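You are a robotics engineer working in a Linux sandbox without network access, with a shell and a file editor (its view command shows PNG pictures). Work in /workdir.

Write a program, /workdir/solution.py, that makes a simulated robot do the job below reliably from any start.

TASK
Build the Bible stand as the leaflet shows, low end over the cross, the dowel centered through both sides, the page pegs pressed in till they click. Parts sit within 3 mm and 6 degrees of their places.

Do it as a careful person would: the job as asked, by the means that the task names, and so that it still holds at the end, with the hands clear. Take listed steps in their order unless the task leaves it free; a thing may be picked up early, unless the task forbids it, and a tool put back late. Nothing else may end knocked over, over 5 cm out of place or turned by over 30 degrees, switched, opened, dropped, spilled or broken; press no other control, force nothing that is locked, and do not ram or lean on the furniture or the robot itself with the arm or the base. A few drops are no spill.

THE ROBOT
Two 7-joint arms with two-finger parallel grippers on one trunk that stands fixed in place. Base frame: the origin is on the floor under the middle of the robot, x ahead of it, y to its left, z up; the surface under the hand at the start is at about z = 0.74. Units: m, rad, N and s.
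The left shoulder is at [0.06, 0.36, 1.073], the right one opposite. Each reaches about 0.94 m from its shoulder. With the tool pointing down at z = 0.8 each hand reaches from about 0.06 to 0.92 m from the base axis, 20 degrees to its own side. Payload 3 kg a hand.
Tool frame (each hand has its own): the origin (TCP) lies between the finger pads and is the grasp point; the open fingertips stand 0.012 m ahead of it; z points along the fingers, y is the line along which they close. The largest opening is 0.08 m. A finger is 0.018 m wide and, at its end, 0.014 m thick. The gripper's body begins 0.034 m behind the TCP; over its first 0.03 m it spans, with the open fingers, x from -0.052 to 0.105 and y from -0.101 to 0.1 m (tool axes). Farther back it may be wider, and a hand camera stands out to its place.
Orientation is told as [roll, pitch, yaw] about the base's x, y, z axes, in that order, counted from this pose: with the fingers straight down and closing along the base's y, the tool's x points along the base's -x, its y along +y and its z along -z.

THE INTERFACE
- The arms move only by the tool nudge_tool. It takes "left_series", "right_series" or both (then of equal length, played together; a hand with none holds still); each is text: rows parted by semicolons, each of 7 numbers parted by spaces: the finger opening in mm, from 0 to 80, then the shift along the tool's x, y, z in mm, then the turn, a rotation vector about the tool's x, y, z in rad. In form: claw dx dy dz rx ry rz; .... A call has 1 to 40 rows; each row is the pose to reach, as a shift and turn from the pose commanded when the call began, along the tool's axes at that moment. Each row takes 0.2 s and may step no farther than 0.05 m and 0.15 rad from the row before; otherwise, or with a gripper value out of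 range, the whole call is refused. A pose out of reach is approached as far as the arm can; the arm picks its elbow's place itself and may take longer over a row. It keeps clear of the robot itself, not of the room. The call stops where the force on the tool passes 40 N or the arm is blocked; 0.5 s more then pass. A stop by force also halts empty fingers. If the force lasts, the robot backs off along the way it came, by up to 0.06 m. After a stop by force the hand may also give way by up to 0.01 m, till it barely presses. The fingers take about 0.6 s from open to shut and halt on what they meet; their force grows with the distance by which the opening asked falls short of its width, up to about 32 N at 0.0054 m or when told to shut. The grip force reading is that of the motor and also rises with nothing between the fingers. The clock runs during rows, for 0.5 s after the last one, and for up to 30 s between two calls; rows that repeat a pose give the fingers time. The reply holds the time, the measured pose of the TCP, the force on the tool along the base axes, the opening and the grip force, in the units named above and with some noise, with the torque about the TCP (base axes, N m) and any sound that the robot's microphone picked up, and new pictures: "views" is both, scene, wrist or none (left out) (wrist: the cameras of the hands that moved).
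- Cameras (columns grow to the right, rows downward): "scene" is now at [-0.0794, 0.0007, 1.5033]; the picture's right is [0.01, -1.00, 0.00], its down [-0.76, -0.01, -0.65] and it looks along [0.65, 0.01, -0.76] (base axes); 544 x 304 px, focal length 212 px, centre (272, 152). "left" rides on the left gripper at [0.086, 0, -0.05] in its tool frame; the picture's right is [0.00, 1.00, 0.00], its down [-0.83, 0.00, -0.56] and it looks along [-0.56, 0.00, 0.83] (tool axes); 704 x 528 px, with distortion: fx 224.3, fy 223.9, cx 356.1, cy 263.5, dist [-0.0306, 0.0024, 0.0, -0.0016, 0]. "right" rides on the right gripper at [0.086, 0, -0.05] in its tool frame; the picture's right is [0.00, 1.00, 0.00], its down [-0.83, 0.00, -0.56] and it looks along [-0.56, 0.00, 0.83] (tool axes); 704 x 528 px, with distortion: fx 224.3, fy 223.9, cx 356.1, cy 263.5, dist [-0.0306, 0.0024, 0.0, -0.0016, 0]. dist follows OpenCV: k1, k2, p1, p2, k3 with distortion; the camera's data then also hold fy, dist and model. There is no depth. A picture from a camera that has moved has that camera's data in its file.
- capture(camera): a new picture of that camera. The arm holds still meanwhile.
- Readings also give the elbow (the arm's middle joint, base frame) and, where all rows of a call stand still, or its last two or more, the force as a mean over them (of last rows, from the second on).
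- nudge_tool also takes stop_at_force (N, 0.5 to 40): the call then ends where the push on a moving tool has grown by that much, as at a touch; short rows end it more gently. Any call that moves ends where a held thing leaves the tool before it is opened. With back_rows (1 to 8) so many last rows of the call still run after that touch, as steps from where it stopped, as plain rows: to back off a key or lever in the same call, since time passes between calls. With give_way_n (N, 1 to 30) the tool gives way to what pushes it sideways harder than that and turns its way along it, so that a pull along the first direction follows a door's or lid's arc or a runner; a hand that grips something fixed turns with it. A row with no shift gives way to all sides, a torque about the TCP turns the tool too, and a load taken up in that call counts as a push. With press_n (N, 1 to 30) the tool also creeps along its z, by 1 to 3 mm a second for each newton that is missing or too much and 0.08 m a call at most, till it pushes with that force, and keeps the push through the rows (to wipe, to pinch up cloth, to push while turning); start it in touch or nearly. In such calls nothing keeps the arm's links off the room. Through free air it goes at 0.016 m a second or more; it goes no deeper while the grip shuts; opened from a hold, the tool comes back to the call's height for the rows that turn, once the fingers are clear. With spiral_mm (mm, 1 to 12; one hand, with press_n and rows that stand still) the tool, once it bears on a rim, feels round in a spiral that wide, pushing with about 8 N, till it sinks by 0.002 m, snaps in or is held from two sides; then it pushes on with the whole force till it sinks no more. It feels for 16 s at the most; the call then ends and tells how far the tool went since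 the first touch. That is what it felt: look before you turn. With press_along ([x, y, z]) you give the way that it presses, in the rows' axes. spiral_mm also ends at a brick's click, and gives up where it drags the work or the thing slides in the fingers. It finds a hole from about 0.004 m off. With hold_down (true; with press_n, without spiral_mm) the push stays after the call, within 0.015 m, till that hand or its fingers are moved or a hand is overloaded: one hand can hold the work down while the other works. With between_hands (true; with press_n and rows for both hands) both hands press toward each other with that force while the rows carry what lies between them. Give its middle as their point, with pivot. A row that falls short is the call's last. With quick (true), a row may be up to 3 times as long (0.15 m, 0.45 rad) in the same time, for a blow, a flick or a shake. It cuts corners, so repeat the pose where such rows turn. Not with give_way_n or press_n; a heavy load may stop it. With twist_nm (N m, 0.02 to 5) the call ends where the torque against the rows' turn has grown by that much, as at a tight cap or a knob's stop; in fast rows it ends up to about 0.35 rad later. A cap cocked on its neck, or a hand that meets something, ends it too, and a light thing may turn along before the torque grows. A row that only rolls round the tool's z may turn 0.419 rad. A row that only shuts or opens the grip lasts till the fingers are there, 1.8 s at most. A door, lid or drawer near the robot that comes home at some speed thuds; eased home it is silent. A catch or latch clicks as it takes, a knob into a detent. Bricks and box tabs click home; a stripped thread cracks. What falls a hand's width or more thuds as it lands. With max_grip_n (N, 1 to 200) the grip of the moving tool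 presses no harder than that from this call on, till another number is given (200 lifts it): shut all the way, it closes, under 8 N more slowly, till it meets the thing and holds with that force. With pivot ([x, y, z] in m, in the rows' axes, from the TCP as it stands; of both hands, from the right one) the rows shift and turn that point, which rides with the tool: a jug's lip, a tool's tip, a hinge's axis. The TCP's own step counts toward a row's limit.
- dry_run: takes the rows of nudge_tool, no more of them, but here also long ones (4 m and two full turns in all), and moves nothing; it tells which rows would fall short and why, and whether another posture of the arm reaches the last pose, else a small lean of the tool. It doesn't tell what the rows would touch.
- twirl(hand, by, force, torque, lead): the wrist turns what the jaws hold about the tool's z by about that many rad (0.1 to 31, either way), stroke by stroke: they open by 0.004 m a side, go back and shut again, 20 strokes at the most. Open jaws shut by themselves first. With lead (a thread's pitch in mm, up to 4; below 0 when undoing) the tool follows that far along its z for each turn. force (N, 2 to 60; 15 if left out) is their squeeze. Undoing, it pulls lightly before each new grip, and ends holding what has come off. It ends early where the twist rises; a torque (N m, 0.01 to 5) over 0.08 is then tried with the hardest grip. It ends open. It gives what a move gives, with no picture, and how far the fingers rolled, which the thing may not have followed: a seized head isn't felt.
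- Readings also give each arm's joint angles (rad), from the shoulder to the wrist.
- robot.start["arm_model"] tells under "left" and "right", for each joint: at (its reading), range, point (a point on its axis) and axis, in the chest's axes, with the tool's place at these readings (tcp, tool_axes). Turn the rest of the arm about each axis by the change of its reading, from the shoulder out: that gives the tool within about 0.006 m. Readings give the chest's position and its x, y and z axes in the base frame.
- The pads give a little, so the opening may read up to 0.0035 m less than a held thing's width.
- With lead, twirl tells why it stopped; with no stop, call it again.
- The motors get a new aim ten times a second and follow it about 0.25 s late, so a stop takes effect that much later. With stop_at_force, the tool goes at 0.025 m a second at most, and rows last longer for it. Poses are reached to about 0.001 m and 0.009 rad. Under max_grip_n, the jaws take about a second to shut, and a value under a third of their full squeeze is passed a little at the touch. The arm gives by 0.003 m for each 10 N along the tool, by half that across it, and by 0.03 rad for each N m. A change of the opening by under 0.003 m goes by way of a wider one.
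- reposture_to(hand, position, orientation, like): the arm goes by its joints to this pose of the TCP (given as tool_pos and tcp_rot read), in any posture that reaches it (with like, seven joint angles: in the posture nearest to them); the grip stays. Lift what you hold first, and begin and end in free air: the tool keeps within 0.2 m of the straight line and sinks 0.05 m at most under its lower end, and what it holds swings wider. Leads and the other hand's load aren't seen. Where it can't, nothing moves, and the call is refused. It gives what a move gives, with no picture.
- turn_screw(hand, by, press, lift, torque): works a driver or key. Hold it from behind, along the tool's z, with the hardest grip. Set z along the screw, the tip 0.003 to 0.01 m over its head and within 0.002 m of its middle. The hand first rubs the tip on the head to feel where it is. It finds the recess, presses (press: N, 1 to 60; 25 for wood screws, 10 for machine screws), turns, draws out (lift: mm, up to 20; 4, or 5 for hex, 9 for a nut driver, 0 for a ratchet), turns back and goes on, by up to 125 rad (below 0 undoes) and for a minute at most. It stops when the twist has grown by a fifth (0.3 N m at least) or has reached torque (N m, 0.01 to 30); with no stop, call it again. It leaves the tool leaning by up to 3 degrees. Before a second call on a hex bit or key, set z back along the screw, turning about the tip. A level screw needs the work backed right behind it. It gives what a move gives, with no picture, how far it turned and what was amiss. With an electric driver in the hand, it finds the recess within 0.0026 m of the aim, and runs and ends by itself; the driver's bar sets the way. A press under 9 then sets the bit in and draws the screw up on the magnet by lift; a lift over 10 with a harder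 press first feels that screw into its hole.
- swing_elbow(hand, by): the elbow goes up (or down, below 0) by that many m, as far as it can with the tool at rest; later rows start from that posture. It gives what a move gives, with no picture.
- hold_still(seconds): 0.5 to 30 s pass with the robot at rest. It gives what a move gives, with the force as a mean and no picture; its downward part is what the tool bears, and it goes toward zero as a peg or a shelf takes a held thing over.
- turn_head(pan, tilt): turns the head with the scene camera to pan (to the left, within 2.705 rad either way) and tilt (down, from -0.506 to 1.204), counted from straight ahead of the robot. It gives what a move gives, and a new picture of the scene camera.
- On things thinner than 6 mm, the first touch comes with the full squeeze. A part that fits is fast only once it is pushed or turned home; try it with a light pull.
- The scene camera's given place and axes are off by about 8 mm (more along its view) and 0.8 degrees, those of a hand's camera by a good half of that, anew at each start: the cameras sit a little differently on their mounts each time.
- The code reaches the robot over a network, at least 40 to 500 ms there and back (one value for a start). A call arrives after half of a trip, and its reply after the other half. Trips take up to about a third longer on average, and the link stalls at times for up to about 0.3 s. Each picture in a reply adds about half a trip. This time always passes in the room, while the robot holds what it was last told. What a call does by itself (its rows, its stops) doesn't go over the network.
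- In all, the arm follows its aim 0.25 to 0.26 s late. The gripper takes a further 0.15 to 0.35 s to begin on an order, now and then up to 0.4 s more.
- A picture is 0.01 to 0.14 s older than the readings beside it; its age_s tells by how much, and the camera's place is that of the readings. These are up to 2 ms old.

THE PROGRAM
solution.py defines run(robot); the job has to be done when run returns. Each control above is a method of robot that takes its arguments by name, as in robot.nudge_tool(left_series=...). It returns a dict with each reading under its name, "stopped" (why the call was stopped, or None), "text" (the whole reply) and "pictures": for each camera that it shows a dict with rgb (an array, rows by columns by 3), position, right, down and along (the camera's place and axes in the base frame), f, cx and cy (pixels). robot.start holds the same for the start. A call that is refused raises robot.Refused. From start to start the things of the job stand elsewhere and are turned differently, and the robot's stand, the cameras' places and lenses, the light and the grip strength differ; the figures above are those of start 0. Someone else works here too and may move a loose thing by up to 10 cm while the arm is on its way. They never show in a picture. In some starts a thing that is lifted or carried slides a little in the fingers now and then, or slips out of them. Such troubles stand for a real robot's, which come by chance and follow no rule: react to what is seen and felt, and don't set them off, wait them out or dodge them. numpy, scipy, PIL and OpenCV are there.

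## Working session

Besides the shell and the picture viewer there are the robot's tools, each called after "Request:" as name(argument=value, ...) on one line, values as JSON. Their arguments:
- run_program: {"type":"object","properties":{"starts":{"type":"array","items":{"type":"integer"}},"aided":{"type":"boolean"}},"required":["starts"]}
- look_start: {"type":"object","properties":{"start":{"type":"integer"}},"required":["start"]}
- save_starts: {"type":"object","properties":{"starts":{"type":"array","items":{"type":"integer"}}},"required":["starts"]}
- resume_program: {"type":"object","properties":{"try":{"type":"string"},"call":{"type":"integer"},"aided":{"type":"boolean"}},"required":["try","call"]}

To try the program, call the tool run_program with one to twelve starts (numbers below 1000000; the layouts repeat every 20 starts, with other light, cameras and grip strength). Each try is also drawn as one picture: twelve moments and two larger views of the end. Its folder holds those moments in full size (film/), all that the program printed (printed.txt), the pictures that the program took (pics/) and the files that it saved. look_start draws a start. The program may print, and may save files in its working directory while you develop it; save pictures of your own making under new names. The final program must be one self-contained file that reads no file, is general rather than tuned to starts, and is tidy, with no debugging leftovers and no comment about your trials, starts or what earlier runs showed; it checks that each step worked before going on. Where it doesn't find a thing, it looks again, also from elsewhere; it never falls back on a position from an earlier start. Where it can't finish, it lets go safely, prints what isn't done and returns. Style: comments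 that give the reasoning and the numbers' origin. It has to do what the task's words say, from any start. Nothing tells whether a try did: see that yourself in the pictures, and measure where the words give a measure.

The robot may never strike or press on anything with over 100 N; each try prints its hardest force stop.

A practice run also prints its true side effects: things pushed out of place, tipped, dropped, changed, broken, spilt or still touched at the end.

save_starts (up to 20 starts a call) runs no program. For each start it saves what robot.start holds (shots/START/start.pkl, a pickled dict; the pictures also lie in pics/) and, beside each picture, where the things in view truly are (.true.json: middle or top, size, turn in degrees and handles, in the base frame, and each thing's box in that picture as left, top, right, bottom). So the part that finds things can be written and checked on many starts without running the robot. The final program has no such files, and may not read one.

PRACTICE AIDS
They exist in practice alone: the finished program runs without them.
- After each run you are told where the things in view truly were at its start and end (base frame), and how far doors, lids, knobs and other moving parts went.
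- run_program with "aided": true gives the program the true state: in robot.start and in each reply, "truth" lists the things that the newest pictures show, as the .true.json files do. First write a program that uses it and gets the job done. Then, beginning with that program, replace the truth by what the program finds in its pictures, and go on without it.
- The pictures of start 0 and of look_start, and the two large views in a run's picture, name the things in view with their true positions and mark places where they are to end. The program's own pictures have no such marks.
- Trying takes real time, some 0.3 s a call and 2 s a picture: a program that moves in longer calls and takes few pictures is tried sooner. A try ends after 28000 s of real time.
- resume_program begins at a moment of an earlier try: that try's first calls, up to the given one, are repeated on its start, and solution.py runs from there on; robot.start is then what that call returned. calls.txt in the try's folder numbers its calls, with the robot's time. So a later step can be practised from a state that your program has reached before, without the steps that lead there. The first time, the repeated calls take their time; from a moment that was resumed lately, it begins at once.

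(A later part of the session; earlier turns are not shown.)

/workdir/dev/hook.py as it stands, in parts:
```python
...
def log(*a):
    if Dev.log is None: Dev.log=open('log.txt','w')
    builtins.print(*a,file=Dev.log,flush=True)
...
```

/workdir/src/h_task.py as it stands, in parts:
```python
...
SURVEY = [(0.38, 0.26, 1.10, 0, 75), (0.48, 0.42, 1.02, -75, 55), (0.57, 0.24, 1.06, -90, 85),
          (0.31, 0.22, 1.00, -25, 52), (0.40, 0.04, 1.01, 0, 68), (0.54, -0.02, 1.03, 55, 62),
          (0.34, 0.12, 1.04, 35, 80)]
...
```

```bash
cd /workdir && cat > dev/tr.sh <<'E'
#!/bin/bash
# tr.sh rundir [lines before]
grep -v "truth err" $1/log.txt | grep -B${2:-7} ">>> \(At\|SURVEY\)" | cut -c1-${3:-200}
E
chmod +x dev/tr.sh; grep -v "sup.*truth err 0\.[0-9]\|sup.*truth err 1\.[0-9]" runs/019_start8/log.txt | cut -c1-210 | head -130
```

```text
== survey  (call 2, t=5) wall 3 cpu 1
  review []
  find_all v1-14 24s missing {}
== right side  (call 32, t=58) wall 219 cpu 35
  pick 0.1s right side tcp [ 549.64 -223.07  834.96] ypr [-17.39 -31.05   0.12] held at [ 8.   0.  76.4] cost 2.5 open 18 crowd 0.0
  locate #35 side+0 v[15] sup 0.79/0.79 n 204 x [ 1.49 -0.39  0.04] [-0.02  0.04  0.05] seat [   3.97 -100.4    -3.4 ] [ 0.07 -0.02 -8.35]
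  locate #37 side+0 v[15, 16] sup 0.75/0.75 n 438 x [-1.44  0.51 -0.12] [-0.02 -0.06 -0.  ] seat [   2.54 -100.12   -3.51] [ 0.08 -0.09 -8.35]
    settle #39 calls=2 miss [-0.69 -0.23  0.31] [ 3.34  2.54 -0.44]
    slide #40 right asked [ 15.49  -4.34 -26.  ] went [ 15.9  -7.  -26.3] stop False F [ 0.04 -0.27 -0.12] w 17.8
    settle #41 calls=1 miss [-0.19 -0.06 -0.1 ] [ 3.34  2.54 -0.44]
    fingers #42 right 0 w 8.8 F [ 0.08 -0.13  0.04]
    slide #43 right asked [ 0.  0. 30.] went [ 0.5  0.4 29.9] stop False F [-0.13 -0.11 -0.08] w 8.0
      #45 t=108.2 nud stopped in row 7 (right hand): the held thing left the tool; the commanded pose is now the measured one
>>> At the right side: the side slipped out of the fingers.
== survey  (call 47, t=114) wall 265 cpu 36
  review [('plinth', '0.69', True)]
  find_all v17-30 24s missing {}
== right side  (call 77, t=165) wall 380 cpu 67
  pick 2.3s right side tcp [ 538.39 -259.12  825.16] ypr [-17.43 -31.01   0.13] held at [ 8.   0.  66.4] cost 0.0 open 18 crowd 0.0
  locate #80 side+0 v[31] sup 0.73/0.73 n 215 x [-0.23  0.41 -0.14] [ 0.03 -0.05  0.14] seat [  -3.52 -137.2    -3.38] [ 0.15 -0.05 -8.3 ]
  locate #82 side+0 v[31, 32] sup 0.72/0.72 n 447 x [ 0.06 -0.12 -0.14] [ 0.04 -0.1  -0.  ] seat [  -3.35 -137.25   -3.52] [ 0.23 -0.13 -8.3 ]
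    settle #84 calls=2 miss [ 0.44 -0.27 -0.28] [ 1.1  -0.67 -0.84]
    slide #85 right asked [ 14.4   -4.22 -25.4 ] went [ 14.6  -4.7 -24.4] stop False F [ 0.15 -0.16  0.06] w 18.6
    settle #89 calls=4 miss [ 0.5   0.42 -0.1 ] [ 1.1  -0.67 -0.84]
    fingers #90 right 0 w 8.8 F [ 0.21 -0.15  0.19]
    slide #91 right asked [ 0.  0. 30.] went [-0.6  0.7 30.1] stop False F [-0.03  0.09 -0.13] w 8.8
    carried #93 right at 0.88
  locate #96 plinth+0 v[33, 34] sup 0.77/0.77 n 449 x [-0.22  0.13 -0.  ] [-0.    0.   -0.01] at [565.26 -56.8  762.  ] [-0.    0.   -8.93]
  locate #96 side+0 v[33, 34] sup 0.68/0.68/0.68 n 421 x [-0.43  0.37 -0.03] [0.15 0.38 0.09] seat [ 0.25 -0.17 38.71] [ 0.02  0.38 -0.27]
      #97 t=226.2 nud stopped in row 4 (right hand): touch
>>> At the right side: the right hand met something while lining up.
>>> put_down
    slide #99 right asked [ 0.  0. 30.] went [ 0.9 -0.9 29. ] stop False F [-0.08 -0.38 -0.68] w 8.8
    carried #101 right at 0.88
      #102 t=240.7 nud right hand out of reach, approached as far as the arm can: row 15 (row 15: joint 1, 6 at its end (1 is at the shoulder); short by 0.004 m and 0.017 rad)
    slide #102 right asked [ -0.    -0.   -59.65] went [ -1.8   1.1 -26.3] stop False F [-0.4 -0.1 -0.3] w 8.8
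    fingers #103 right 19 w 18.6 F [-0.34  0.2  -0.14]
      #105 t=246.6 nud right hand out of reach, approached as far as the arm can: row 6 (row 6: joint 6, 7 at its end (1 is at the shoulder); short by 0.018 m and 0.052 rad)
== survey  (call 105, t=247) wall 470 cpu 71
      #121 t=273.6 nud right hand out of reach, approached as far as the arm can: row 1 (row 1: joint 6, 7 at its end (1 is at the shoulder); short by 0.012 m and 0.087 rad)
      #123 t=274.8 nud right hand out of reach, approached as far as the arm can: row 1 (row 1: joint 1, 6, 7 at its end (1 is at the shoulder); short by 0.002 m and 0.052 rad)
      #125 t=276.1 nud right hand out of reach, approached as far as the arm can: row 1 (row 1: joint 1, 6, 7 at its end (1 is at the shoulder); short by 0.007 m and 0.07 rad)
      #127 t=277.5 nud right hand out of reach, approached as far as the arm can: row 1 (row 1: joint 6, 7 at its end (1 is at the shoulder); short by 0.019 m and 0.052 rad)
      #129 t=278.9 nud right hand out of reach, approached as far as the arm can: row 1 (row 1: joint 6, 7 at its end (1 is at the shoulder); short by 0.024 m and 0.07 rad)
      #131 t=280.2 nud right hand out of reach, approached as far as the arm can: row 1 (row 1: joint 6, 7 at its end (1 is at the shoulder); short by 0.015 m and 0.087 rad)
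      #133 t=281.5 nud right hand out of reach, approached as far as the arm can: row 1 (row 1: joint 6, 7 at its end (1 is at the shoulder); short by 0.011 m and 0.07 rad)
      #135 t=283.1 nud right hand out of reach, approached as far as the arm can: row 3 (row 3: joint 6, 7 at its end (1 is at the shoulder); short by 0.027 m and 0.087 rad)
  review [('plinth', '0.68', True)]
  find_all v35-48 48s missing {'side': 1, 'peg': 1}
      #151 t=339.3 nud right hand out of reach, approached as far as the arm can: row 1 (row 1: joint 6, 7 at its end (1 is at the shoulder); short by 0.011 m and 0.087 rad)
      #153 t=340.6 nud right hand out of reach, approached as far as the arm can: row 1 (row 1: joint 6, 7 at its end (1 is at the shoulder); short by 0.007 m and 0.052 rad)
      #155 t=341.8 nud right hand out of reach, approached as far as the arm can: row 1 (row 1: joint 6, 7 at its end (1 is at the shoulder); short by 0.004 m and 0.07 rad)
      #157 t=343.2 nud right hand out of reach, approached as far as the arm can: row 1 (row 1: joint 6, 7 at its end (1 is at the shoulder); short by 0.022 m and 0.052 rad)
      #159 t=344.6 nud right hand out of reach, approached as far as the arm can: row 1 (row 1: joint 6, 7 at its end (1 is at the shoulder); short by 0.016 m and 0.07 rad)
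      #161 t=345.9 nud right hand out of reach, approached as far as the arm can: row 1 (row 1: joint 6, 7 at its end (1 is at the shoulder); short by 0.01 m and 0.087 rad)
      #163 t=347.2 nud right hand out of reach, approached as far as the arm can: row 1 (row 1: joint 6, 7 at its end (1 is at the shoulder); short by 0.006 m and 0.07 rad)
      #165 t=348.9 nud right hand out of reach, approached as far as the arm can: row 3 (row 3: joint 6, 7 at its end (1 is at the shoulder); short by 0.028 m and 0.087 rad)
  find_all v35-62 60s missing {'side': 1, 'peg': 1}
      #181 t=405.7 nud right hand out of reach, approached as far as the arm can: row 1 (row 1: joint 6, 7 at its end (1 is at the shoulder); short by 0.013 m and 0.087 rad)
      #183 t=407.0 nud right hand out of reach, approached as far as the arm can: row 1 (row 1: joint 6, 7 at its end (1 is at the shoulder); short by 0.004 m and 0.052 rad)
      #185 t=408.2 nud right hand out of reach, approached as far as the arm can: row 1 (row 1: joint 6, 7 at its end (1 is at the shoulder); short by 0.012 m and 0.07 rad)
      #187 t=409.6 nud right hand out of reach, approached as far as the arm can: row 1 (row 1: joint 6, 7 at its end (1 is at the shoulder); short by 0.033 m and 0.052 rad)
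      #189 t=410.9 nud right hand out of reach, approached as far as the arm can: row 1 (row 1: joint 6, 7 at its end (1 is at the shoulder); short by 0.033 m and 0.07 rad)
      #191 t=412.2 nud right hand out of reach, approached as far as the arm can: row 1 (row 1: joint 6, 7 at its end (1 is at the shoulder); short by 0.016 m and 0.087 rad)
      #193 t=413.4 nud right hand out of reach, approached as far as the arm can: row 1 (row 1: joint 6, 7 at its end (1 is at the shoulder); short by 0.015 m and 0.087 rad)
      #195 t=415.1 nud right hand out of reach, approached as far as the arm can: row 3 (row 3: joint 6, 7 at its end (1 is at the shoulder); short by 0.028 m and 0.07 rad)
  find_all v35-76 92s missing {'side': 1, 'peg': 1}
    peg sup 0.37 [ 397.5  -276.45  759.31] [-94.95  -0.07   5.08] truth err 7.6 tilt 0
>>> SURVEY ERROR 7.6
== right side  (call 195, t=415) wall 1104 cpu 294
      #196 t=446.4 nud right hand out of reach, approached as far as the arm can: row 3 (row 3: joint 6, 7 at its end (1 is at the shoulder); short by 0.029 m and 0.07 rad)
      #197 t=446.4 dry right hand would fall short: row 3, 4, 5, 6, 7, 8, 9, 10, 11, 12, 13, 14, 15, 16, 17, 18, 19, 20, 21, 22 (row 3: joint 6, 7 at its end (1 is at the shoulder); short by 0.012 m and 0.052 r
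      #198 t=446.4 dry right hand would fall short: row 3, 4, 5, 6, 7, 8, 9, 10, 11, 12, 13, 14, 15, 16, 17, 18, 19, 20, 21, 22 (row 3: joint 6, 7 at its end (1 is at the shoulder); short by 0.012 m and 0.052 r
      #199 t=446.4 dry right hand would fall short: row 7, 8, 9, 10, 11, 12, 13, 14, 15, 16, 17, 18, 19, 20, 21, 22, 23, 24, 25, 26, 27, 28, 29 (row 7: joint 3, 5, 6, 7 at its end (1 is at the shoulder); short 
      #200 t=446.4 dry right hand would fall short: row 7, 8, 9, 10, 11, 12, 13, 14, 15, 16, 17, 18, 19, 20, 21, 22, 23, 24, 25, 26, 27, 28, 29 (row 7: joint 3, 5, 6, 7 at its end (1 is at the shoulder); short 
      #201 t=446.4 dry right hand would fall short: row 3, 4, 5, 6, 7, 8, 9, 10, 11, 12, 13, 14, 15, 16 (row 3: joint 6, 7 at its end (1 is at the shoulder); short by 0.009 m and 0.052 rad; another posture of t
      #202 t=446.4 dry right hand would fall short: row 3, 4, 5, 6, 7, 8, 9, 10, 11, 12, 13, 14, 15, 16 (row 3: joint 6, 7 at its end (1 is at the shoulder); short by 0.009 m and 0.052 rad; another posture of t
      #203 t=446.4 dry right hand would fall short: row 3, 4, 5, 6, 7, 8, 9, 10, 11, 12, 13, 14, 15, 16, 17, 18, 19, 20, 21, 22, 23 (row 3: joint 6, 7 at its end (1 is at the shoulder); short by 0.011 m and 0.0
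      #204 t=446.4 dry right hand would fall short: row 3, 4, 5, 6, 7, 8, 9, 10, 11, 12, 13, 14, 15, 16, 17, 18, 19, 20, 21, 22, 23 (row 3: joint 6, 7 at its end (1 is at the shoulder); short by 0.011 m and 0.0
      #205 t=446.4 dry right hand would fall short: row 5, 6, 7, 8, 9, 10, 11, 12, 13, 14, 15, 16, 17, 18, 19, 20, 21 (row 5: joint 6, 7 at its end (1 is at the shoulder); short by 0.003 m and 0.052 rad; anothe
      #206 t=446.4 dry right hand would fall short: row 5, 6, 7, 8, 9, 10, 11, 12, 13, 14, 15, 16, 17, 18, 19, 20, 21 (row 5: joint 6, 7 at its end (1 is at the shoulder); short by 0.003 m and 0.052 rad; anothe
      #207 t=446.4 dry right hand would fall short: row 7, 8, 9, 10, 11, 12, 13, 14, 19, 20, 21, 22 (row 7: joint 6, 7 at its end (1 is at the shoulder); short by 0.008 m and 0.035 rad; another posture of the a
      #208 t=446.4 dry right hand would fall short: row 7, 8, 9, 10, 11, 12, 13, 14, 19, 20, 21, 22 (row 7: joint 6, 7 at its end (1 is at the shoulder); short by 0.008 m and 0.035 rad; another posture of the a
      #209 t=446.4 dry right hand would fall short: row 4, 5, 6, 7, 8, 9, 10, 11, 12, 13, 14, 15, 16, 17, 18, 19, 20, 21 (row 4: joint 6, 7 at its end (1 is at the shoulder); short by 0.006 m and 0.087 rad; ano
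      #210 t=446.4 dry right hand would fall short: row 4, 5, 6, 7, 8, 9, 10, 11, 12, 13, 14, 15, 16, 17, 18, 19, 20, 21 (row 4: joint 6, 7 at its end (1 is at the shoulder); short by 0.006 m and 0.087 rad; ano
      #211 t=446.4 dry right hand would fall short: row 9, 10, 11, 12, 13, 14, 15, 16, 17, 18, 19, 20, 21, 22, 23, 24, 25, 26, 27, 28, 29, 30, 31, 32, 33 (row 9: joint 3, 6 at its end (1 is at the shoulder); sh
      #212 t=446.4 dry right hand would fall short: row 9, 10, 11, 12, 13, 14, 15, 16, 17, 18, 19, 20, 21, 22, 23, 24, 25, 26, 27, 28, 29, 30, 31, 32, 33 (row 9: joint 3, 6 at its end (1 is at the shoulder); sh
      #213 t=446.4 dry right hand would fall short: row 3, 4, 5, 6, 7, 8, 9, 10, 11, 12, 13, 14, 15, 16, 17, 18, 19, 20 (row 3: joint 6, 7 at its end (1 is at the shoulder); short by 0.015 m and 0.07 rad; anoth
      #214 t=446.4 dry right hand would fall short: row 3, 4, 5, 6, 7, 8, 9, 10, 11, 12, 13, 14, 15, 16, 17, 18, 19, 20 (row 3: joint 6, 7 at its end (1 is at the shoulder); short by 0.015 m and 0.07 rad; anoth
  pick 6.8s left side tcp [ 473.38 -142.08  776.62] ypr [-20.15 -29.08  17.33] held at [-71.75 -10.59  18.16] cost 20.5 open 59 crowd 0.0
      #216 t=461.8 nud stops so far: 1, the hardest at 49 N | stopped in row 17 (right hand): the force on the tool passed its limit at 49 N (the readings are from after the stop) (hand on the other arm); the c
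>>> At the right side: the left arm was stopped: stopped in row 17 (right hand): the force on the tool passed its limit at 49 N (the readings are from after the stop) (hand on the other arm); the commanded pose
      #217 t=463.1 nud right hand out of reach, approached as far as the arm can: row 3 (row 3: joint 6, 7 at its end (1 is at the shoulder); short by 0.019 m and 0.052 rad) | stops so far: 1, the hardest at 49
      #218 t=465.2 nud stops so far: 1, the hardest at 49 N
      #219 t=469.3 nud stops so far: 1, the hardest at 49 N
== survey  (call 219, t=469) wall 1164 cpu 301
      #220 t=471.5 nud stops so far: 1, the hardest at 49 N
      #222 t=475.6 nud stops so far: 1, the hardest at 49 N
      #224 t=478.4 nud stops so far: 1, the hardest at 49 N
      #226 t=482.7 nud stops so far: 1, the hardest at 49 N
      #228 t=485.4 nud stops so far: 1, the hardest at 49 N
      #230 t=488.8 nud stops so far: 1, the hardest at 49 N
      #232 t=491.4 nud stops so far: 1, the hardest at 49 N
      #234 t=495.1 nud stops so far: 1, the hardest at 49 N
      #235 t=496.0 nud right hand out of reach, approached as far as the arm can: row 1 (row 1: joint 6, 7 at its end (1 is at the shoulder); short by 0.01 m and 0.087 rad) | stops so far: 1, the hardest at 49 
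      #237 t=497.5 nud right hand out of reach, approached as far as the arm can: row 2 (row 2: joint 6, 7 at its end (1 is at the shoulder); short by 0.005 m and 0.105 rad) | stops so far: 1, the hardest at 49
      #239 t=498.7 nud right hand out of reach, approached as far as the arm can: row 1 (row 1: joint 6, 7 at its end (1 is at the shoulder); short by 0.008 m and 0.07 rad) | stops so far: 1, the hardest at 49 
      #241 t=500.1 nud right hand out of reach, approached as far as the arm can: row 1 (row 1: joint 6, 7 at its end (1 is at the shoulder); short by 0.029 m and 0.052 rad) | stops so far: 1, the hardest at 49
      #243 t=501.3 nud right hand out of reach, approached as far as the arm can: row 1 (row 1: joint 6, 7 at its end (1 is at the shoulder); short by 0.026 m and 0.07 rad) | stops so far: 1, the hardest at 49 
      #245 t=502.6 nud right hand out of reach, approached as far as the arm can: row 1 (row 1: joint 6, 7 at its end (1 is at the shoulder); short by 0.016 m and 0.087 rad) | stops so far: 1, the hardest at 49
      #247 t=503.9 nud right hand out of reach, approached as far as the arm can: row 1 (row 1: joint 6, 7 at its end (1 is at the shoulder); short by 0.011 m and 0.07 rad) | stops so far: 1, the hardest at 49 
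      #249 t=505.6 nud right hand out of reach, approached as far as the arm can: row 3 (row 3: joint 6, 7 at its end (1 is at the shoulder); short by 0.023 m and 0.07 rad) | stops so far: 1, the hardest at 49 
  review [('plinth', '0.67', True)]
  find_all v77-90 49s missing {'side': 1, 'peg': 1}
      #250 t=537.3 nud stops so far: 1, the hardest at 49 N
      #252 t=541.4 nud stops so far: 1, the hardest at 49 N
      #254 t=544.2 nud stops so far: 1, the hardest at 49 N
      #256 t=548.5 nud stops so far: 1, the hardest at 49 N
      #258 t=551.2 nud stops so far: 1, the hardest at 49 N
      #260 t=554.4 nud stops so far: 1, the hardest at 49 N
      #262 t=557.1 nud stops so far: 1, the hardest at 49 N
      #264 t=560.6 nud stops so far: 1, the hardest at 49 N
      #265 t=561.5 nud right hand out of reach, approached as far as the arm can: row 1 (row 1: joint 6, 7 at its end (1 is at the shoulder); short by 0.01 m and 0.07 rad) | stops so far: 1, the hardest at 49 N
      #267 t=562.8 nud right hand out of reach, approached as far as the arm can: row 1 (row 1: joint 6, 7 at its end (1 is at the shoulder); short by 0.007 m and 0.052 rad) | stops so far: 1, the hardest at 49
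      #269 t=564.1 nud right hand out of reach, approached as far as the arm can: row 1 (row 1: joint 6, 7 at its end (1 is at the shoulder); short by 0.006 m and 0.07 rad) | stops so far: 1, the hardest at 49 
      #271 t=565.4 nud right hand out of reach, approached as far as the arm can: row 1 (row 1: joint 6, 7 at its end (1 is at the shoulder); short by 0.017 m and 0.052 rad) | stops so far: 1, the hardest at 49
      #273 t=566.7 nud right hand out of reach, approached as far as the arm can: row 1 (row 1: joint 6, 7 at its end (1 is at the shoulder); short by 0.017 m and 0.07 rad) | stops so far: 1, the hardest at 49 
      #275 t=568.0 nud right hand out of reach, approached as far as the arm can: row 1 (row 1: joint 6, 7 at its end (1 is at the shoulder); short by 0.01 m and 0.087 rad) | stops so far: 1, the hardest at 49 
      #277 t=569.3 nud right hand out of reach, approached as far as the arm can: row 1 (row 1: joint 6, 7 at its end (1 is at the shoulder); short by 0.006 m and 0.07 rad) | stops so far: 1, the hardest at 49 
      #279 t=570.9 nud right hand out of reach, approached as far as the arm can: row 3 (row 3: joint 6, 7 at its end (1 is at the shoulder); short by 0.025 m and 0.087 rad) | stops so far: 1, the hardest at 49
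```

```bash
cd /workdir; wc -l src/* dev/*.py dev/*.sh; cat src/a_geom* src/b_parts*
```

```text
   254 src/a_geom.py
   127 src/b_parts.py
   200 src/c_vision.py
   151 src/d_volume.py
   174 src/e_arms.py
   248 src/f_world.py
   190 src/g_plan.py
   335 src/h_task.py
   117 dev/dv.py
    19 dev/e1.py
    48 dev/e2.py
    21 dev/e3.py
    16 dev/e4.py
    12 dev/ed.py
   114 dev/hook.py
    51 dev/lib0.py
    15 dev/show.py
     4 dev/sv.py
    22 dev/t1.py
    14 dev/t10.py
    20 dev/t11.py
    18 dev/t12.py
    11 dev/t13.py
    17 dev/t14.py
     9 dev/t15.py
     9 dev/t16.py
    15 dev/t17.py
    15 dev/t18.py
    13 dev/t19.py
    27 dev/t2.py
    14 dev/t20.py
    11 dev/t21.py
     5 dev/t22.py
    12 dev/t3.py
    40 dev/t4.py
    16 dev/t5.py
    16 dev/t6.py
    24 dev/t7.py
     7 dev/t8.py
     4 dev/t9.py
    16 dev/tab.py
    82 dev/vis0.py
    35 dev/x1.py
     6 dev/x2.py
    35 dev/x3.py
     2 dev/build.sh
     4 dev/par.sh
     3 dev/tr.sh
  2618 total
import heapq
from functools import cache, cached_property
from itertools import product

import cv2
import numpy as np
from numpy.linalg import inv
from scipy.optimize import least_squares
from scipy.spatial.transform import Rotation

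MM = 1e-3
DEG = np.pi / 180
TABLE = 0.74
X, Y, Z = np.eye(3)


class Trouble(Exception):
    """A step did not work out."""


# --------------------------------------------------------------------------
# Poses are 4 x 4 matrices.
# --------------------------------------------------------------------------

def pose(position=(0, 0, 0), axes=None):
    T = np.eye(4)
    T[:3, 3] = position
    if axes is not None:
        T[:3, :3] = axes
    return T


def shift(x=0.0, y=0.0, z=0.0):
    return pose((x, y, z))


def turn(axis, angle):
    return pose(axes=cv2.Rodrigues(np.asarray(axis, float) * angle)[0])


def twist(six):
    """The pose given by a shift and a rotation vector."""
    return pose(six[:3], cv2.Rodrigues(np.asarray(six[3:], float))[0])


def untwist(T):
    return np.r_[T[:3, 3], Rotation.from_matrix(T[:3, :3]).as_rotvec()]


def apply(T, points):
    return np.asarray(points, float) @ T[:3, :3].T + T[:3, 3]


def unit(v):
    return v / (np.linalg.norm(v, axis=-1, keepdims=True) + 1e-12)


def heading(v):
    return np.arctan2(v[1], v[0])


def wrap(angle):
    return (angle + np.pi) % (2 * np.pi) - np.pi


def apart(A, B):
    """Distance and angle between two poses."""
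    d = untwist(inv(A) @ B)
    return np.linalg.norm(d[:3]), np.linalg.norm(d[3:])


def frame_of(position, z, x):
    """The pose with this z axis whose x axis comes nearest to `x`."""
    z = unit(z)
    y = unit(np.cross(z, x))
    return pose(position, np.c_[np.cross(y, z), y, z])


# --------------------------------------------------------------------------
# Shapes: edges to look for, and convex blocks that hide things and may be hit.
# A block is six planes (outward normal, offset).
# --------------------------------------------------------------------------

def block(x0, x1, y0, y1, z0, z1, rise=0.0):
    """A box in mm; its top is z1 at x0 and climbs by `rise` per unit of x."""
    k = np.hypot(1, rise)
    planes = np.array([[-1, 0, 0, x0], [1, 0, 0, -x1], [0, -1, 0, y0], [0, 1, 0, -y1], [0, 0, -1, z0],
                       [-rise / k, 0, 1 / k, (rise * x0 - z1) / k]], float)
    return planes * [1, 1, 1, MM]


def placed(blocks, T):
    return np.asarray(blocks) @ inv(T)


def distances(points, blocks):
    """Lower bound of the distance of each point from the blocks; below zero inside one."""
    return (blocks[..., :3] @ points.T + blocks[..., 3:]).max(1).min(0, initial=1.0)


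def clearance(points, blocks):
    return distances(points, blocks).min(initial=1.0)


def free_share(eye, points, blocks, slack=0.4 * MM):
    """How much of the way from the eye to each point is clear of the blocks (grazing by `slack` is free)."""
    start = (blocks[..., :3] @ eye + blocks[..., 3] + slack)[..., None]
    rate = blocks[..., :3] @ (points - eye).T
    cut = -start / np.where(np.abs(rate) < 1e-12, 1e-12, rate)
    enter = np.where(rate < 0, cut, 0).max(1)
    leave = np.where(rate >= 0, cut, 1).min(1)
    return np.where(enter < leave, enter, 1).min(0, initial=1)


def hidden(eye, points, blocks, slack=0.4 * MM):
    return free_share(eye, points, blocks, slack) < 1


class Shape:
    """Edge samples of a part in its own frame. Sizes are given in mm."""

    def __init__(self, name, blocks, rounding=0.0):
        self.name, self.blocks, self.rounding = name, np.array(blocks), rounding * MM
        self.samples = np.zeros((0, 4, 3))      # point, tangent, the normals of its two faces
        self.labels = []
        self.rings = np.zeros((0, 3))           # turned parts: height, radius, slope of the outline
        self.symmetries = [np.eye(4)]           # the turns that leave it as it is

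    def line(self, a, b, n1, n2, label, step=3.0):
        a, b = np.array(a, float), np.array(b, float)
        length = np.linalg.norm(b - a)
        if length < 4:
            return
        # 1.5 mm from the corners, where edges run together in the picture.
        share = np.linspace(1.5, length - 1.5, max(3, round(length / step))) / length
        rows = [[(a + (b - a) * s) * MM, (b - a) / length, n1, n2] for s in share]
        self.samples = np.concatenate([self.samples, rows])
        self.labels += [label] * len(rows)

    def loop(self, corners, normal, label, step=3.0):
        """A mark or an opening on one face."""
        for i, a in enumerate(corners):
            self.line(a, corners[(i + 1) % len(corners)], normal, normal, f"{label}{i}", step)

    def circle(self, centre, radius, normal, label, rim=False, count=20):
        """The mouth of a hole, or with `rim` the end of a cylinder."""
        u = unit(np.cross(normal, [0.3, 0.5, 0.8]))
        v = np.cross(normal, u)
        for a in np.arange(count) * 2 * np.pi / count:
            out = u * np.cos(a) + v * np.sin(a)
            row = [(centre + radius * out) * MM, np.cross(normal, out), normal, out if rim else normal]
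            self.samples = np.concatenate([self.samples, [row]])
            self.labels.append(label)

    def board(self, outline, thickness, step=3.0):
        """A board cut to an anticlockwise (x, z) outline, with y across it."""
        P = np.array([[x, 0, z] for x, z in outline], float)
        normals = [np.cross(Y, unit(b - a)) for a, b in zip(P, np.roll(P, -1, 0))]
        h = Y * thickness / 2
        for i, (a, b) in enumerate(zip(P, np.roll(P, -1, 0))):
            self.line(a + h, b + h, normals[i], Y, f"e{i}", step)
            self.line(b - h, a - h, normals[i], -Y, f"e{i}", step)
            self.line(a - h, a + h, normals[i], normals[i - 1], f"c{i}", 1.5)

    @cached_property
    def points(self):
        """Points on the edges and round the rings."""
        around = np.arange(8) * np.pi / 4
        rings = [(r * np.cos(a), r * np.sin(a), z) for z, r, _ in self.rings for a in around]
        return np.r_[self.samples[:, 0], np.reshape(rings, (-1, 3))]

    @cached_property
    def middle(self):
        return (self.points.min(0) + self.points.max(0)) / 2

    @cached_property
    def probes(self):
        """Points spread evenly inside the shape, 3 to 8 mm outside it, and along its edges."""
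        low, high = self.points.min(0) - 8 * MM, self.points.max(0) + 8 * MM
        points = low + (high - low) * (np.arange(4000)[:, None] * [0.8191725, 0.6710436, 0.5497005] % 1)
        gap = distances(points, self.blocks)
        return points[gap < -0.3 * MM][:90], points[gap > 3 * MM][:60], self.points[::1 + len(self.points) // 90]

    @cached_property
    def levers(self):
        """About how far its ends lie from each of its axes."""
        variance = self.probes[0].var(0)
        return 1.7 * np.sqrt(variance.sum() - variance)

    @property
    def turned(self):
        return len(self.rings) > 0

    def edges(self, eye):
        """Points and tangents of the edges that face an eye (in the part's frame), and their labels."""
        point, tangent, n1, n2 = self.samples.transpose(1, 0, 2)
        look = unit(eye - point)
        facing = np.array([(look * n1).sum(1), (look * n2).sum(1)])
        # A rounded edge shows in its middle if both faces are seen, else where the line of sight touches it.
        middle, square = unit(n1 + n2), (n1 * n2).sum(1, keepdims=True)
        touch = unit(np.cross(tangent, look))
        touch *= np.sign((touch * middle).sum(1, keepdims=True))
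        out = np.where(facing.min(0)[:, None] > 0.05, middle, touch)
        convex = (np.cross(n1, n2) * tangent).sum(1, keepdims=True) > 0.1
        point = point + convex * self.rounding * (out - (n1 + n2) / (1 + square))
        keep = facing.max(0) > 0.12
        point, tangent, labels = point[keep], tangent[keep], np.array(self.labels)[keep]
        if not self.turned:
            keep = ~hidden(eye, point, self.blocks)
            return point[keep], tangent[keep], labels[keep]
        # The outline of a turned part is where the line of sight touches each ring.
        z, r, slope = self.rings.T
        cos = (r + slope * (eye[2] - z)) / max(np.hypot(eye[0], eye[1]), 1e-6)
        seen = np.abs(cos) < 0.95
        for side in (-1, 1):
            a = heading(eye) + side * np.arccos(cos[seen])
            out = np.c_[np.cos(a), np.sin(a), 0 * a]
            point = np.r_[point, out * r[seen, None] + Z * z[seen, None]]
            tangent = np.r_[tangent, unit(out * slope[seen, None] + Z)]
            labels = np.r_[labels, ["outline"] * seen.sum()]
        keep = ~hidden(eye, point, self.blocks, slack=1.5 * MM)
        return point[keep], tangent[keep], labels[keep]


class Part:
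    """A shape in a pose; `seat` is set once it is mounted."""

    def __init__(self, shape, place):
        self.shape, self.pose, self.seat = shape, place, None

    def blocks(self):
        return placed(self.shape.blocks, self.pose)

    def points(self):
        return apply(self.pose, self.shape.points)

    def middle(self):
        return apply(self.pose, self.shape.middle)

    def gap(self, other):
        """How near the two come to each other; below zero if they overlap."""
        T = inv(self.pose) @ other.pose
        return min(clearance(apply(T, other.shape.points), self.shape.blocks),
                   clearance(apply(inv(T), self.shape.points), other.shape.blocks))

    def twins(self):
        """The poses that mean the same. Of a turned part, the first has its x axis pointing down."""
        T = frame_of(self.pose[:3, 3], self.pose[:3, 2], 0.02 * X - Z) if self.shape.turned else self.pose
        return [T @ S for S in self.shape.symmetries]

    def twin(self, near):
        """The one of them that is turned most like another pose."""
        T = max(self.twins(), key=lambda T: (T * near)[:3, :3].sum())
        return frame_of(T[:3, 3], T[:3, 2], near[:3, 0]) if self.shape.turned else T


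# --------------------------------------------------------------------------
# The kit, in mm, measured in close pictures.
# --------------------------------------------------------------------------

SLOT_Y = 65.0           # the sides stand this far from the middle of the plinth
TAB = 13.5              # the tab under a side
NOTCHES = (-58.0, -18.0, 20.0, 58.0)    # along a side: the ledge's, then the three rails'
NOTCH_DEPTH = 18.0      # under the sloped edge
LAP = 14.0              # depth of the notches in a rail and in the ledge
HOLE = np.array([36.0, 0.0, 33.5])      # the dowel's hole in a side
PEG_Y = 40.0            # the holes in the ledge
PIN = 10.0


def slope_top(x):
    """Height of a side's sloped edge over its shoulders."""
    return 80.6 + 0.6 * x


def make_plinth():
    """Origin in the middle of the top, x away from the cross."""
    s = Shape("plinth", [block(-80, 80, -100, 100, -22, 0)], 2.0)
    s.board([(-80, -22), (80, -22), (80, 0), (-80, 0)], 200, step=4)
    for y in (-SLOT_Y, SLOT_Y):
        s.loop([(x, y + dy, -0.3) for x, dy in ((-45.6, -5), (45.6, -5), (45.6, 5), (-45.6, 5))], Z, f"slot{y:+.0f}_")
    half = [(-70.8, 2.6), (-47.5, 2.6), (-47.5, 11.7), (-42.3, 11.7), (-42.3, 2.6), (-33.5, 2.6)]
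    s.loop([(x, y, 0.3) for x, y in half] + [(x, -y, 0.3) for x, y in half[::-1]], Z, "cross", step=1.5)
    return s


def make_side():
    """Origin between the shoulders, x toward the high end."""
    outline = [(-75, 0), (-45, 0), (-45, -TAB), (45, -TAB), (45, 0), (75, 0), (75, slope_top(75))]
    blocks, right = [block(-45, 45, -4.5, 4.5, -TAB, 1)], 75
    for x in NOTCHES[::-1]:
        half = 6.35 if x == NOTCHES[0] else 4.85
        a, b, floor = x + half, x - half, slope_top(x) - NOTCH_DEPTH
        outline += [(a, slope_top(a)), (a, floor), (b, floor), (b, slope_top(b))]
        blocks += [block(a, right, -4.5, 4.5, 0, slope_top(a), 0.6), block(b - 1, a + 1, -4.5, 4.5, 0, floor)]
        right = b
    s = Shape("side", blocks + [block(-75, right, -4.5, 4.5, 0, slope_top(-75), 0.6)], 0.8)
    s.board(outline + [(-75, slope_top(-75))], 9)
    for side in (-1, 1):
        s.circle(HOLE + side * 4.5 * Y, 5.6, side * Y, "hole")
    return s


def make_bar(name, height, thickness):
    """A rail or the ledge. Origin in the middle of the top, x along it."""
    h, low, lap = thickness / 2, -height, LAP - height
    s = Shape(name, [block(-100, 100, -h, h, lap, 0)] +
              [block(a, b, -h, h, low, lap + 1) for a, b in ((-100, -70.2), (-59.8, 59.8), (70.2, 100))], 0.8)
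    s.board([(-100, low), (-70.2, low), (-70.2, lap), (-59.8, lap), (-59.8, low), (59.8, low), (59.8, lap),
             (70.2, lap), (70.2, low), (100, low), (100, 0), (-100, 0)], thickness, step=4)
    s.height, s.thickness = height, thickness
    s.symmetries.append(turn(Z, np.pi))
    return s


def make_ledge():
    s = make_bar("ledge", 54, 12)
    for x in (-PEG_Y, PEG_Y):
        s.circle(X * x, 3.3, Z, f"hole{x:+.0f}")
    return s


def make_dowel():
    """Origin in the middle, z along it."""
    s = Shape("dowel", [block(-5, 5, -5, 5, -90, 90)])
    s.rings = np.array([(z * MM, 5 * MM, 0) for z in np.linspace(-85, 85, 58)])
    for end in (-1, 1):
        s.circle(Z * 90 * end, 3.5, Z * end, f"end{end}", rim=True, count=16)
    s.symmetries = [turn(Z, a * DEG) @ turn(X, flip) for a in range(0, 360, 8) for flip in (0, np.pi)]
    return s


def make_peg():
    """Origin at the shoulder over the pin, z toward the knob."""
    s = Shape("peg", [block(-5.7, 5.7, -5.7, 5.7, 0, 25), block(-2.2, 2.2, -2.2, 2.2, -PIN, 1)])
    s.rings = np.array([(z * MM, 5.75 * MM, 0) for z in np.linspace(1.5, 15, 10)] +
                       [(z * MM, 2.25 * MM, 0) for z in np.linspace(-8, -1.5, 6)] +
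                       [(z * MM, 5.75 * MM, 0) for z in (21.5, 22.5)])
    s.circle(Z * 0.0, 5.75, -Z, "shoulder", rim=True, count=16)
    s.circle(Z * -PIN, 1.6, -Z, "tip", rim=True, count=10)
    s.circle(Z * 24.3, 5.0, Z, "top", rim=True, count=16)
    s.symmetries = [turn(Z, a * DEG) for a in range(0, 360, 15)]
    return s


PLINTH, SIDE, RAIL, LEDGE = make_plinth(), make_side(), make_bar("rail", 30, 9), make_ledge()
DOWEL, PEG = make_dowel(), make_peg()


# --------------------------------------------------------------------------
# The hand, in its tool frame: the given sizes, filled in from pictures of it.
# --------------------------------------------------------------------------

DOWN = pose(axes=np.diag([-1.0, 1.0, -1.0]))    # the tool at roll = pitch = yaw = 0
LENS = pose((0.086, 0, -0.05), [[0, -0.8268, -0.5625], [1, 0, 0], [0, -0.5625, 0.8268]])
LENS_ELEVATION = np.arctan2(0.8268, 0.5625)     # how far below the horizon the camera then looks
CAMERA_BOXES = [3, 4]
GROOVE = 4 * MM         # a shallow groove crosses the pads this far ahead of the TCP
FINGERTIP = 11.5 * MM   # ahead of the TCP
FINGER = 9 * MM         # half its width


@cache
def hand_shape(opening):
    """Boxes in mm: body, flange, rear box, camera, its stalk, wrist, then each finger in four steps."""
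    boxes = [(-22, 22, -103, 103, -108, -34), (-31, 31, -35, 35, -110, -60), (-53, -25, -18, 18, -82, -42),
             (74, 112, -16, 16, -84, -47), (30, 85, -6, 6, -98, -72), (-46, 46, -92, 92, -150, -108),
             (-48, 48, -48, 48, -260, -150)]
    h = opening / 2
    for x, inner, outer, z0, z1 in ((9, 0, 14.5, -7, 11.5), (10, 5, 20, -14, -7), (10.5, 9, 24, -19, -14),
                                    (11, 12, 26.5, -34, -19)):
        boxes += [(-x, x, h + inner, h + outer, z0, z1), (-x, x, -h - outer, -h - inner, z0, z1)]
    s = Shape("hand", [block(*box) for box in boxes])
    corners = np.array([[*product(box[:2], box[2:4], box[4:])] for box in boxes])
    s.points = MM * np.concatenate([np.linspace(box[i], box[i + k], 2 + int(np.abs(box[i + k] - box[i]).max() / 20))
                                    for box in corners for i in range(8) for k in (1, 2, 4) if not i & k])
    return s


def hand(tool, opening):
    return Part(hand_shape(round(opening)), tool)
```

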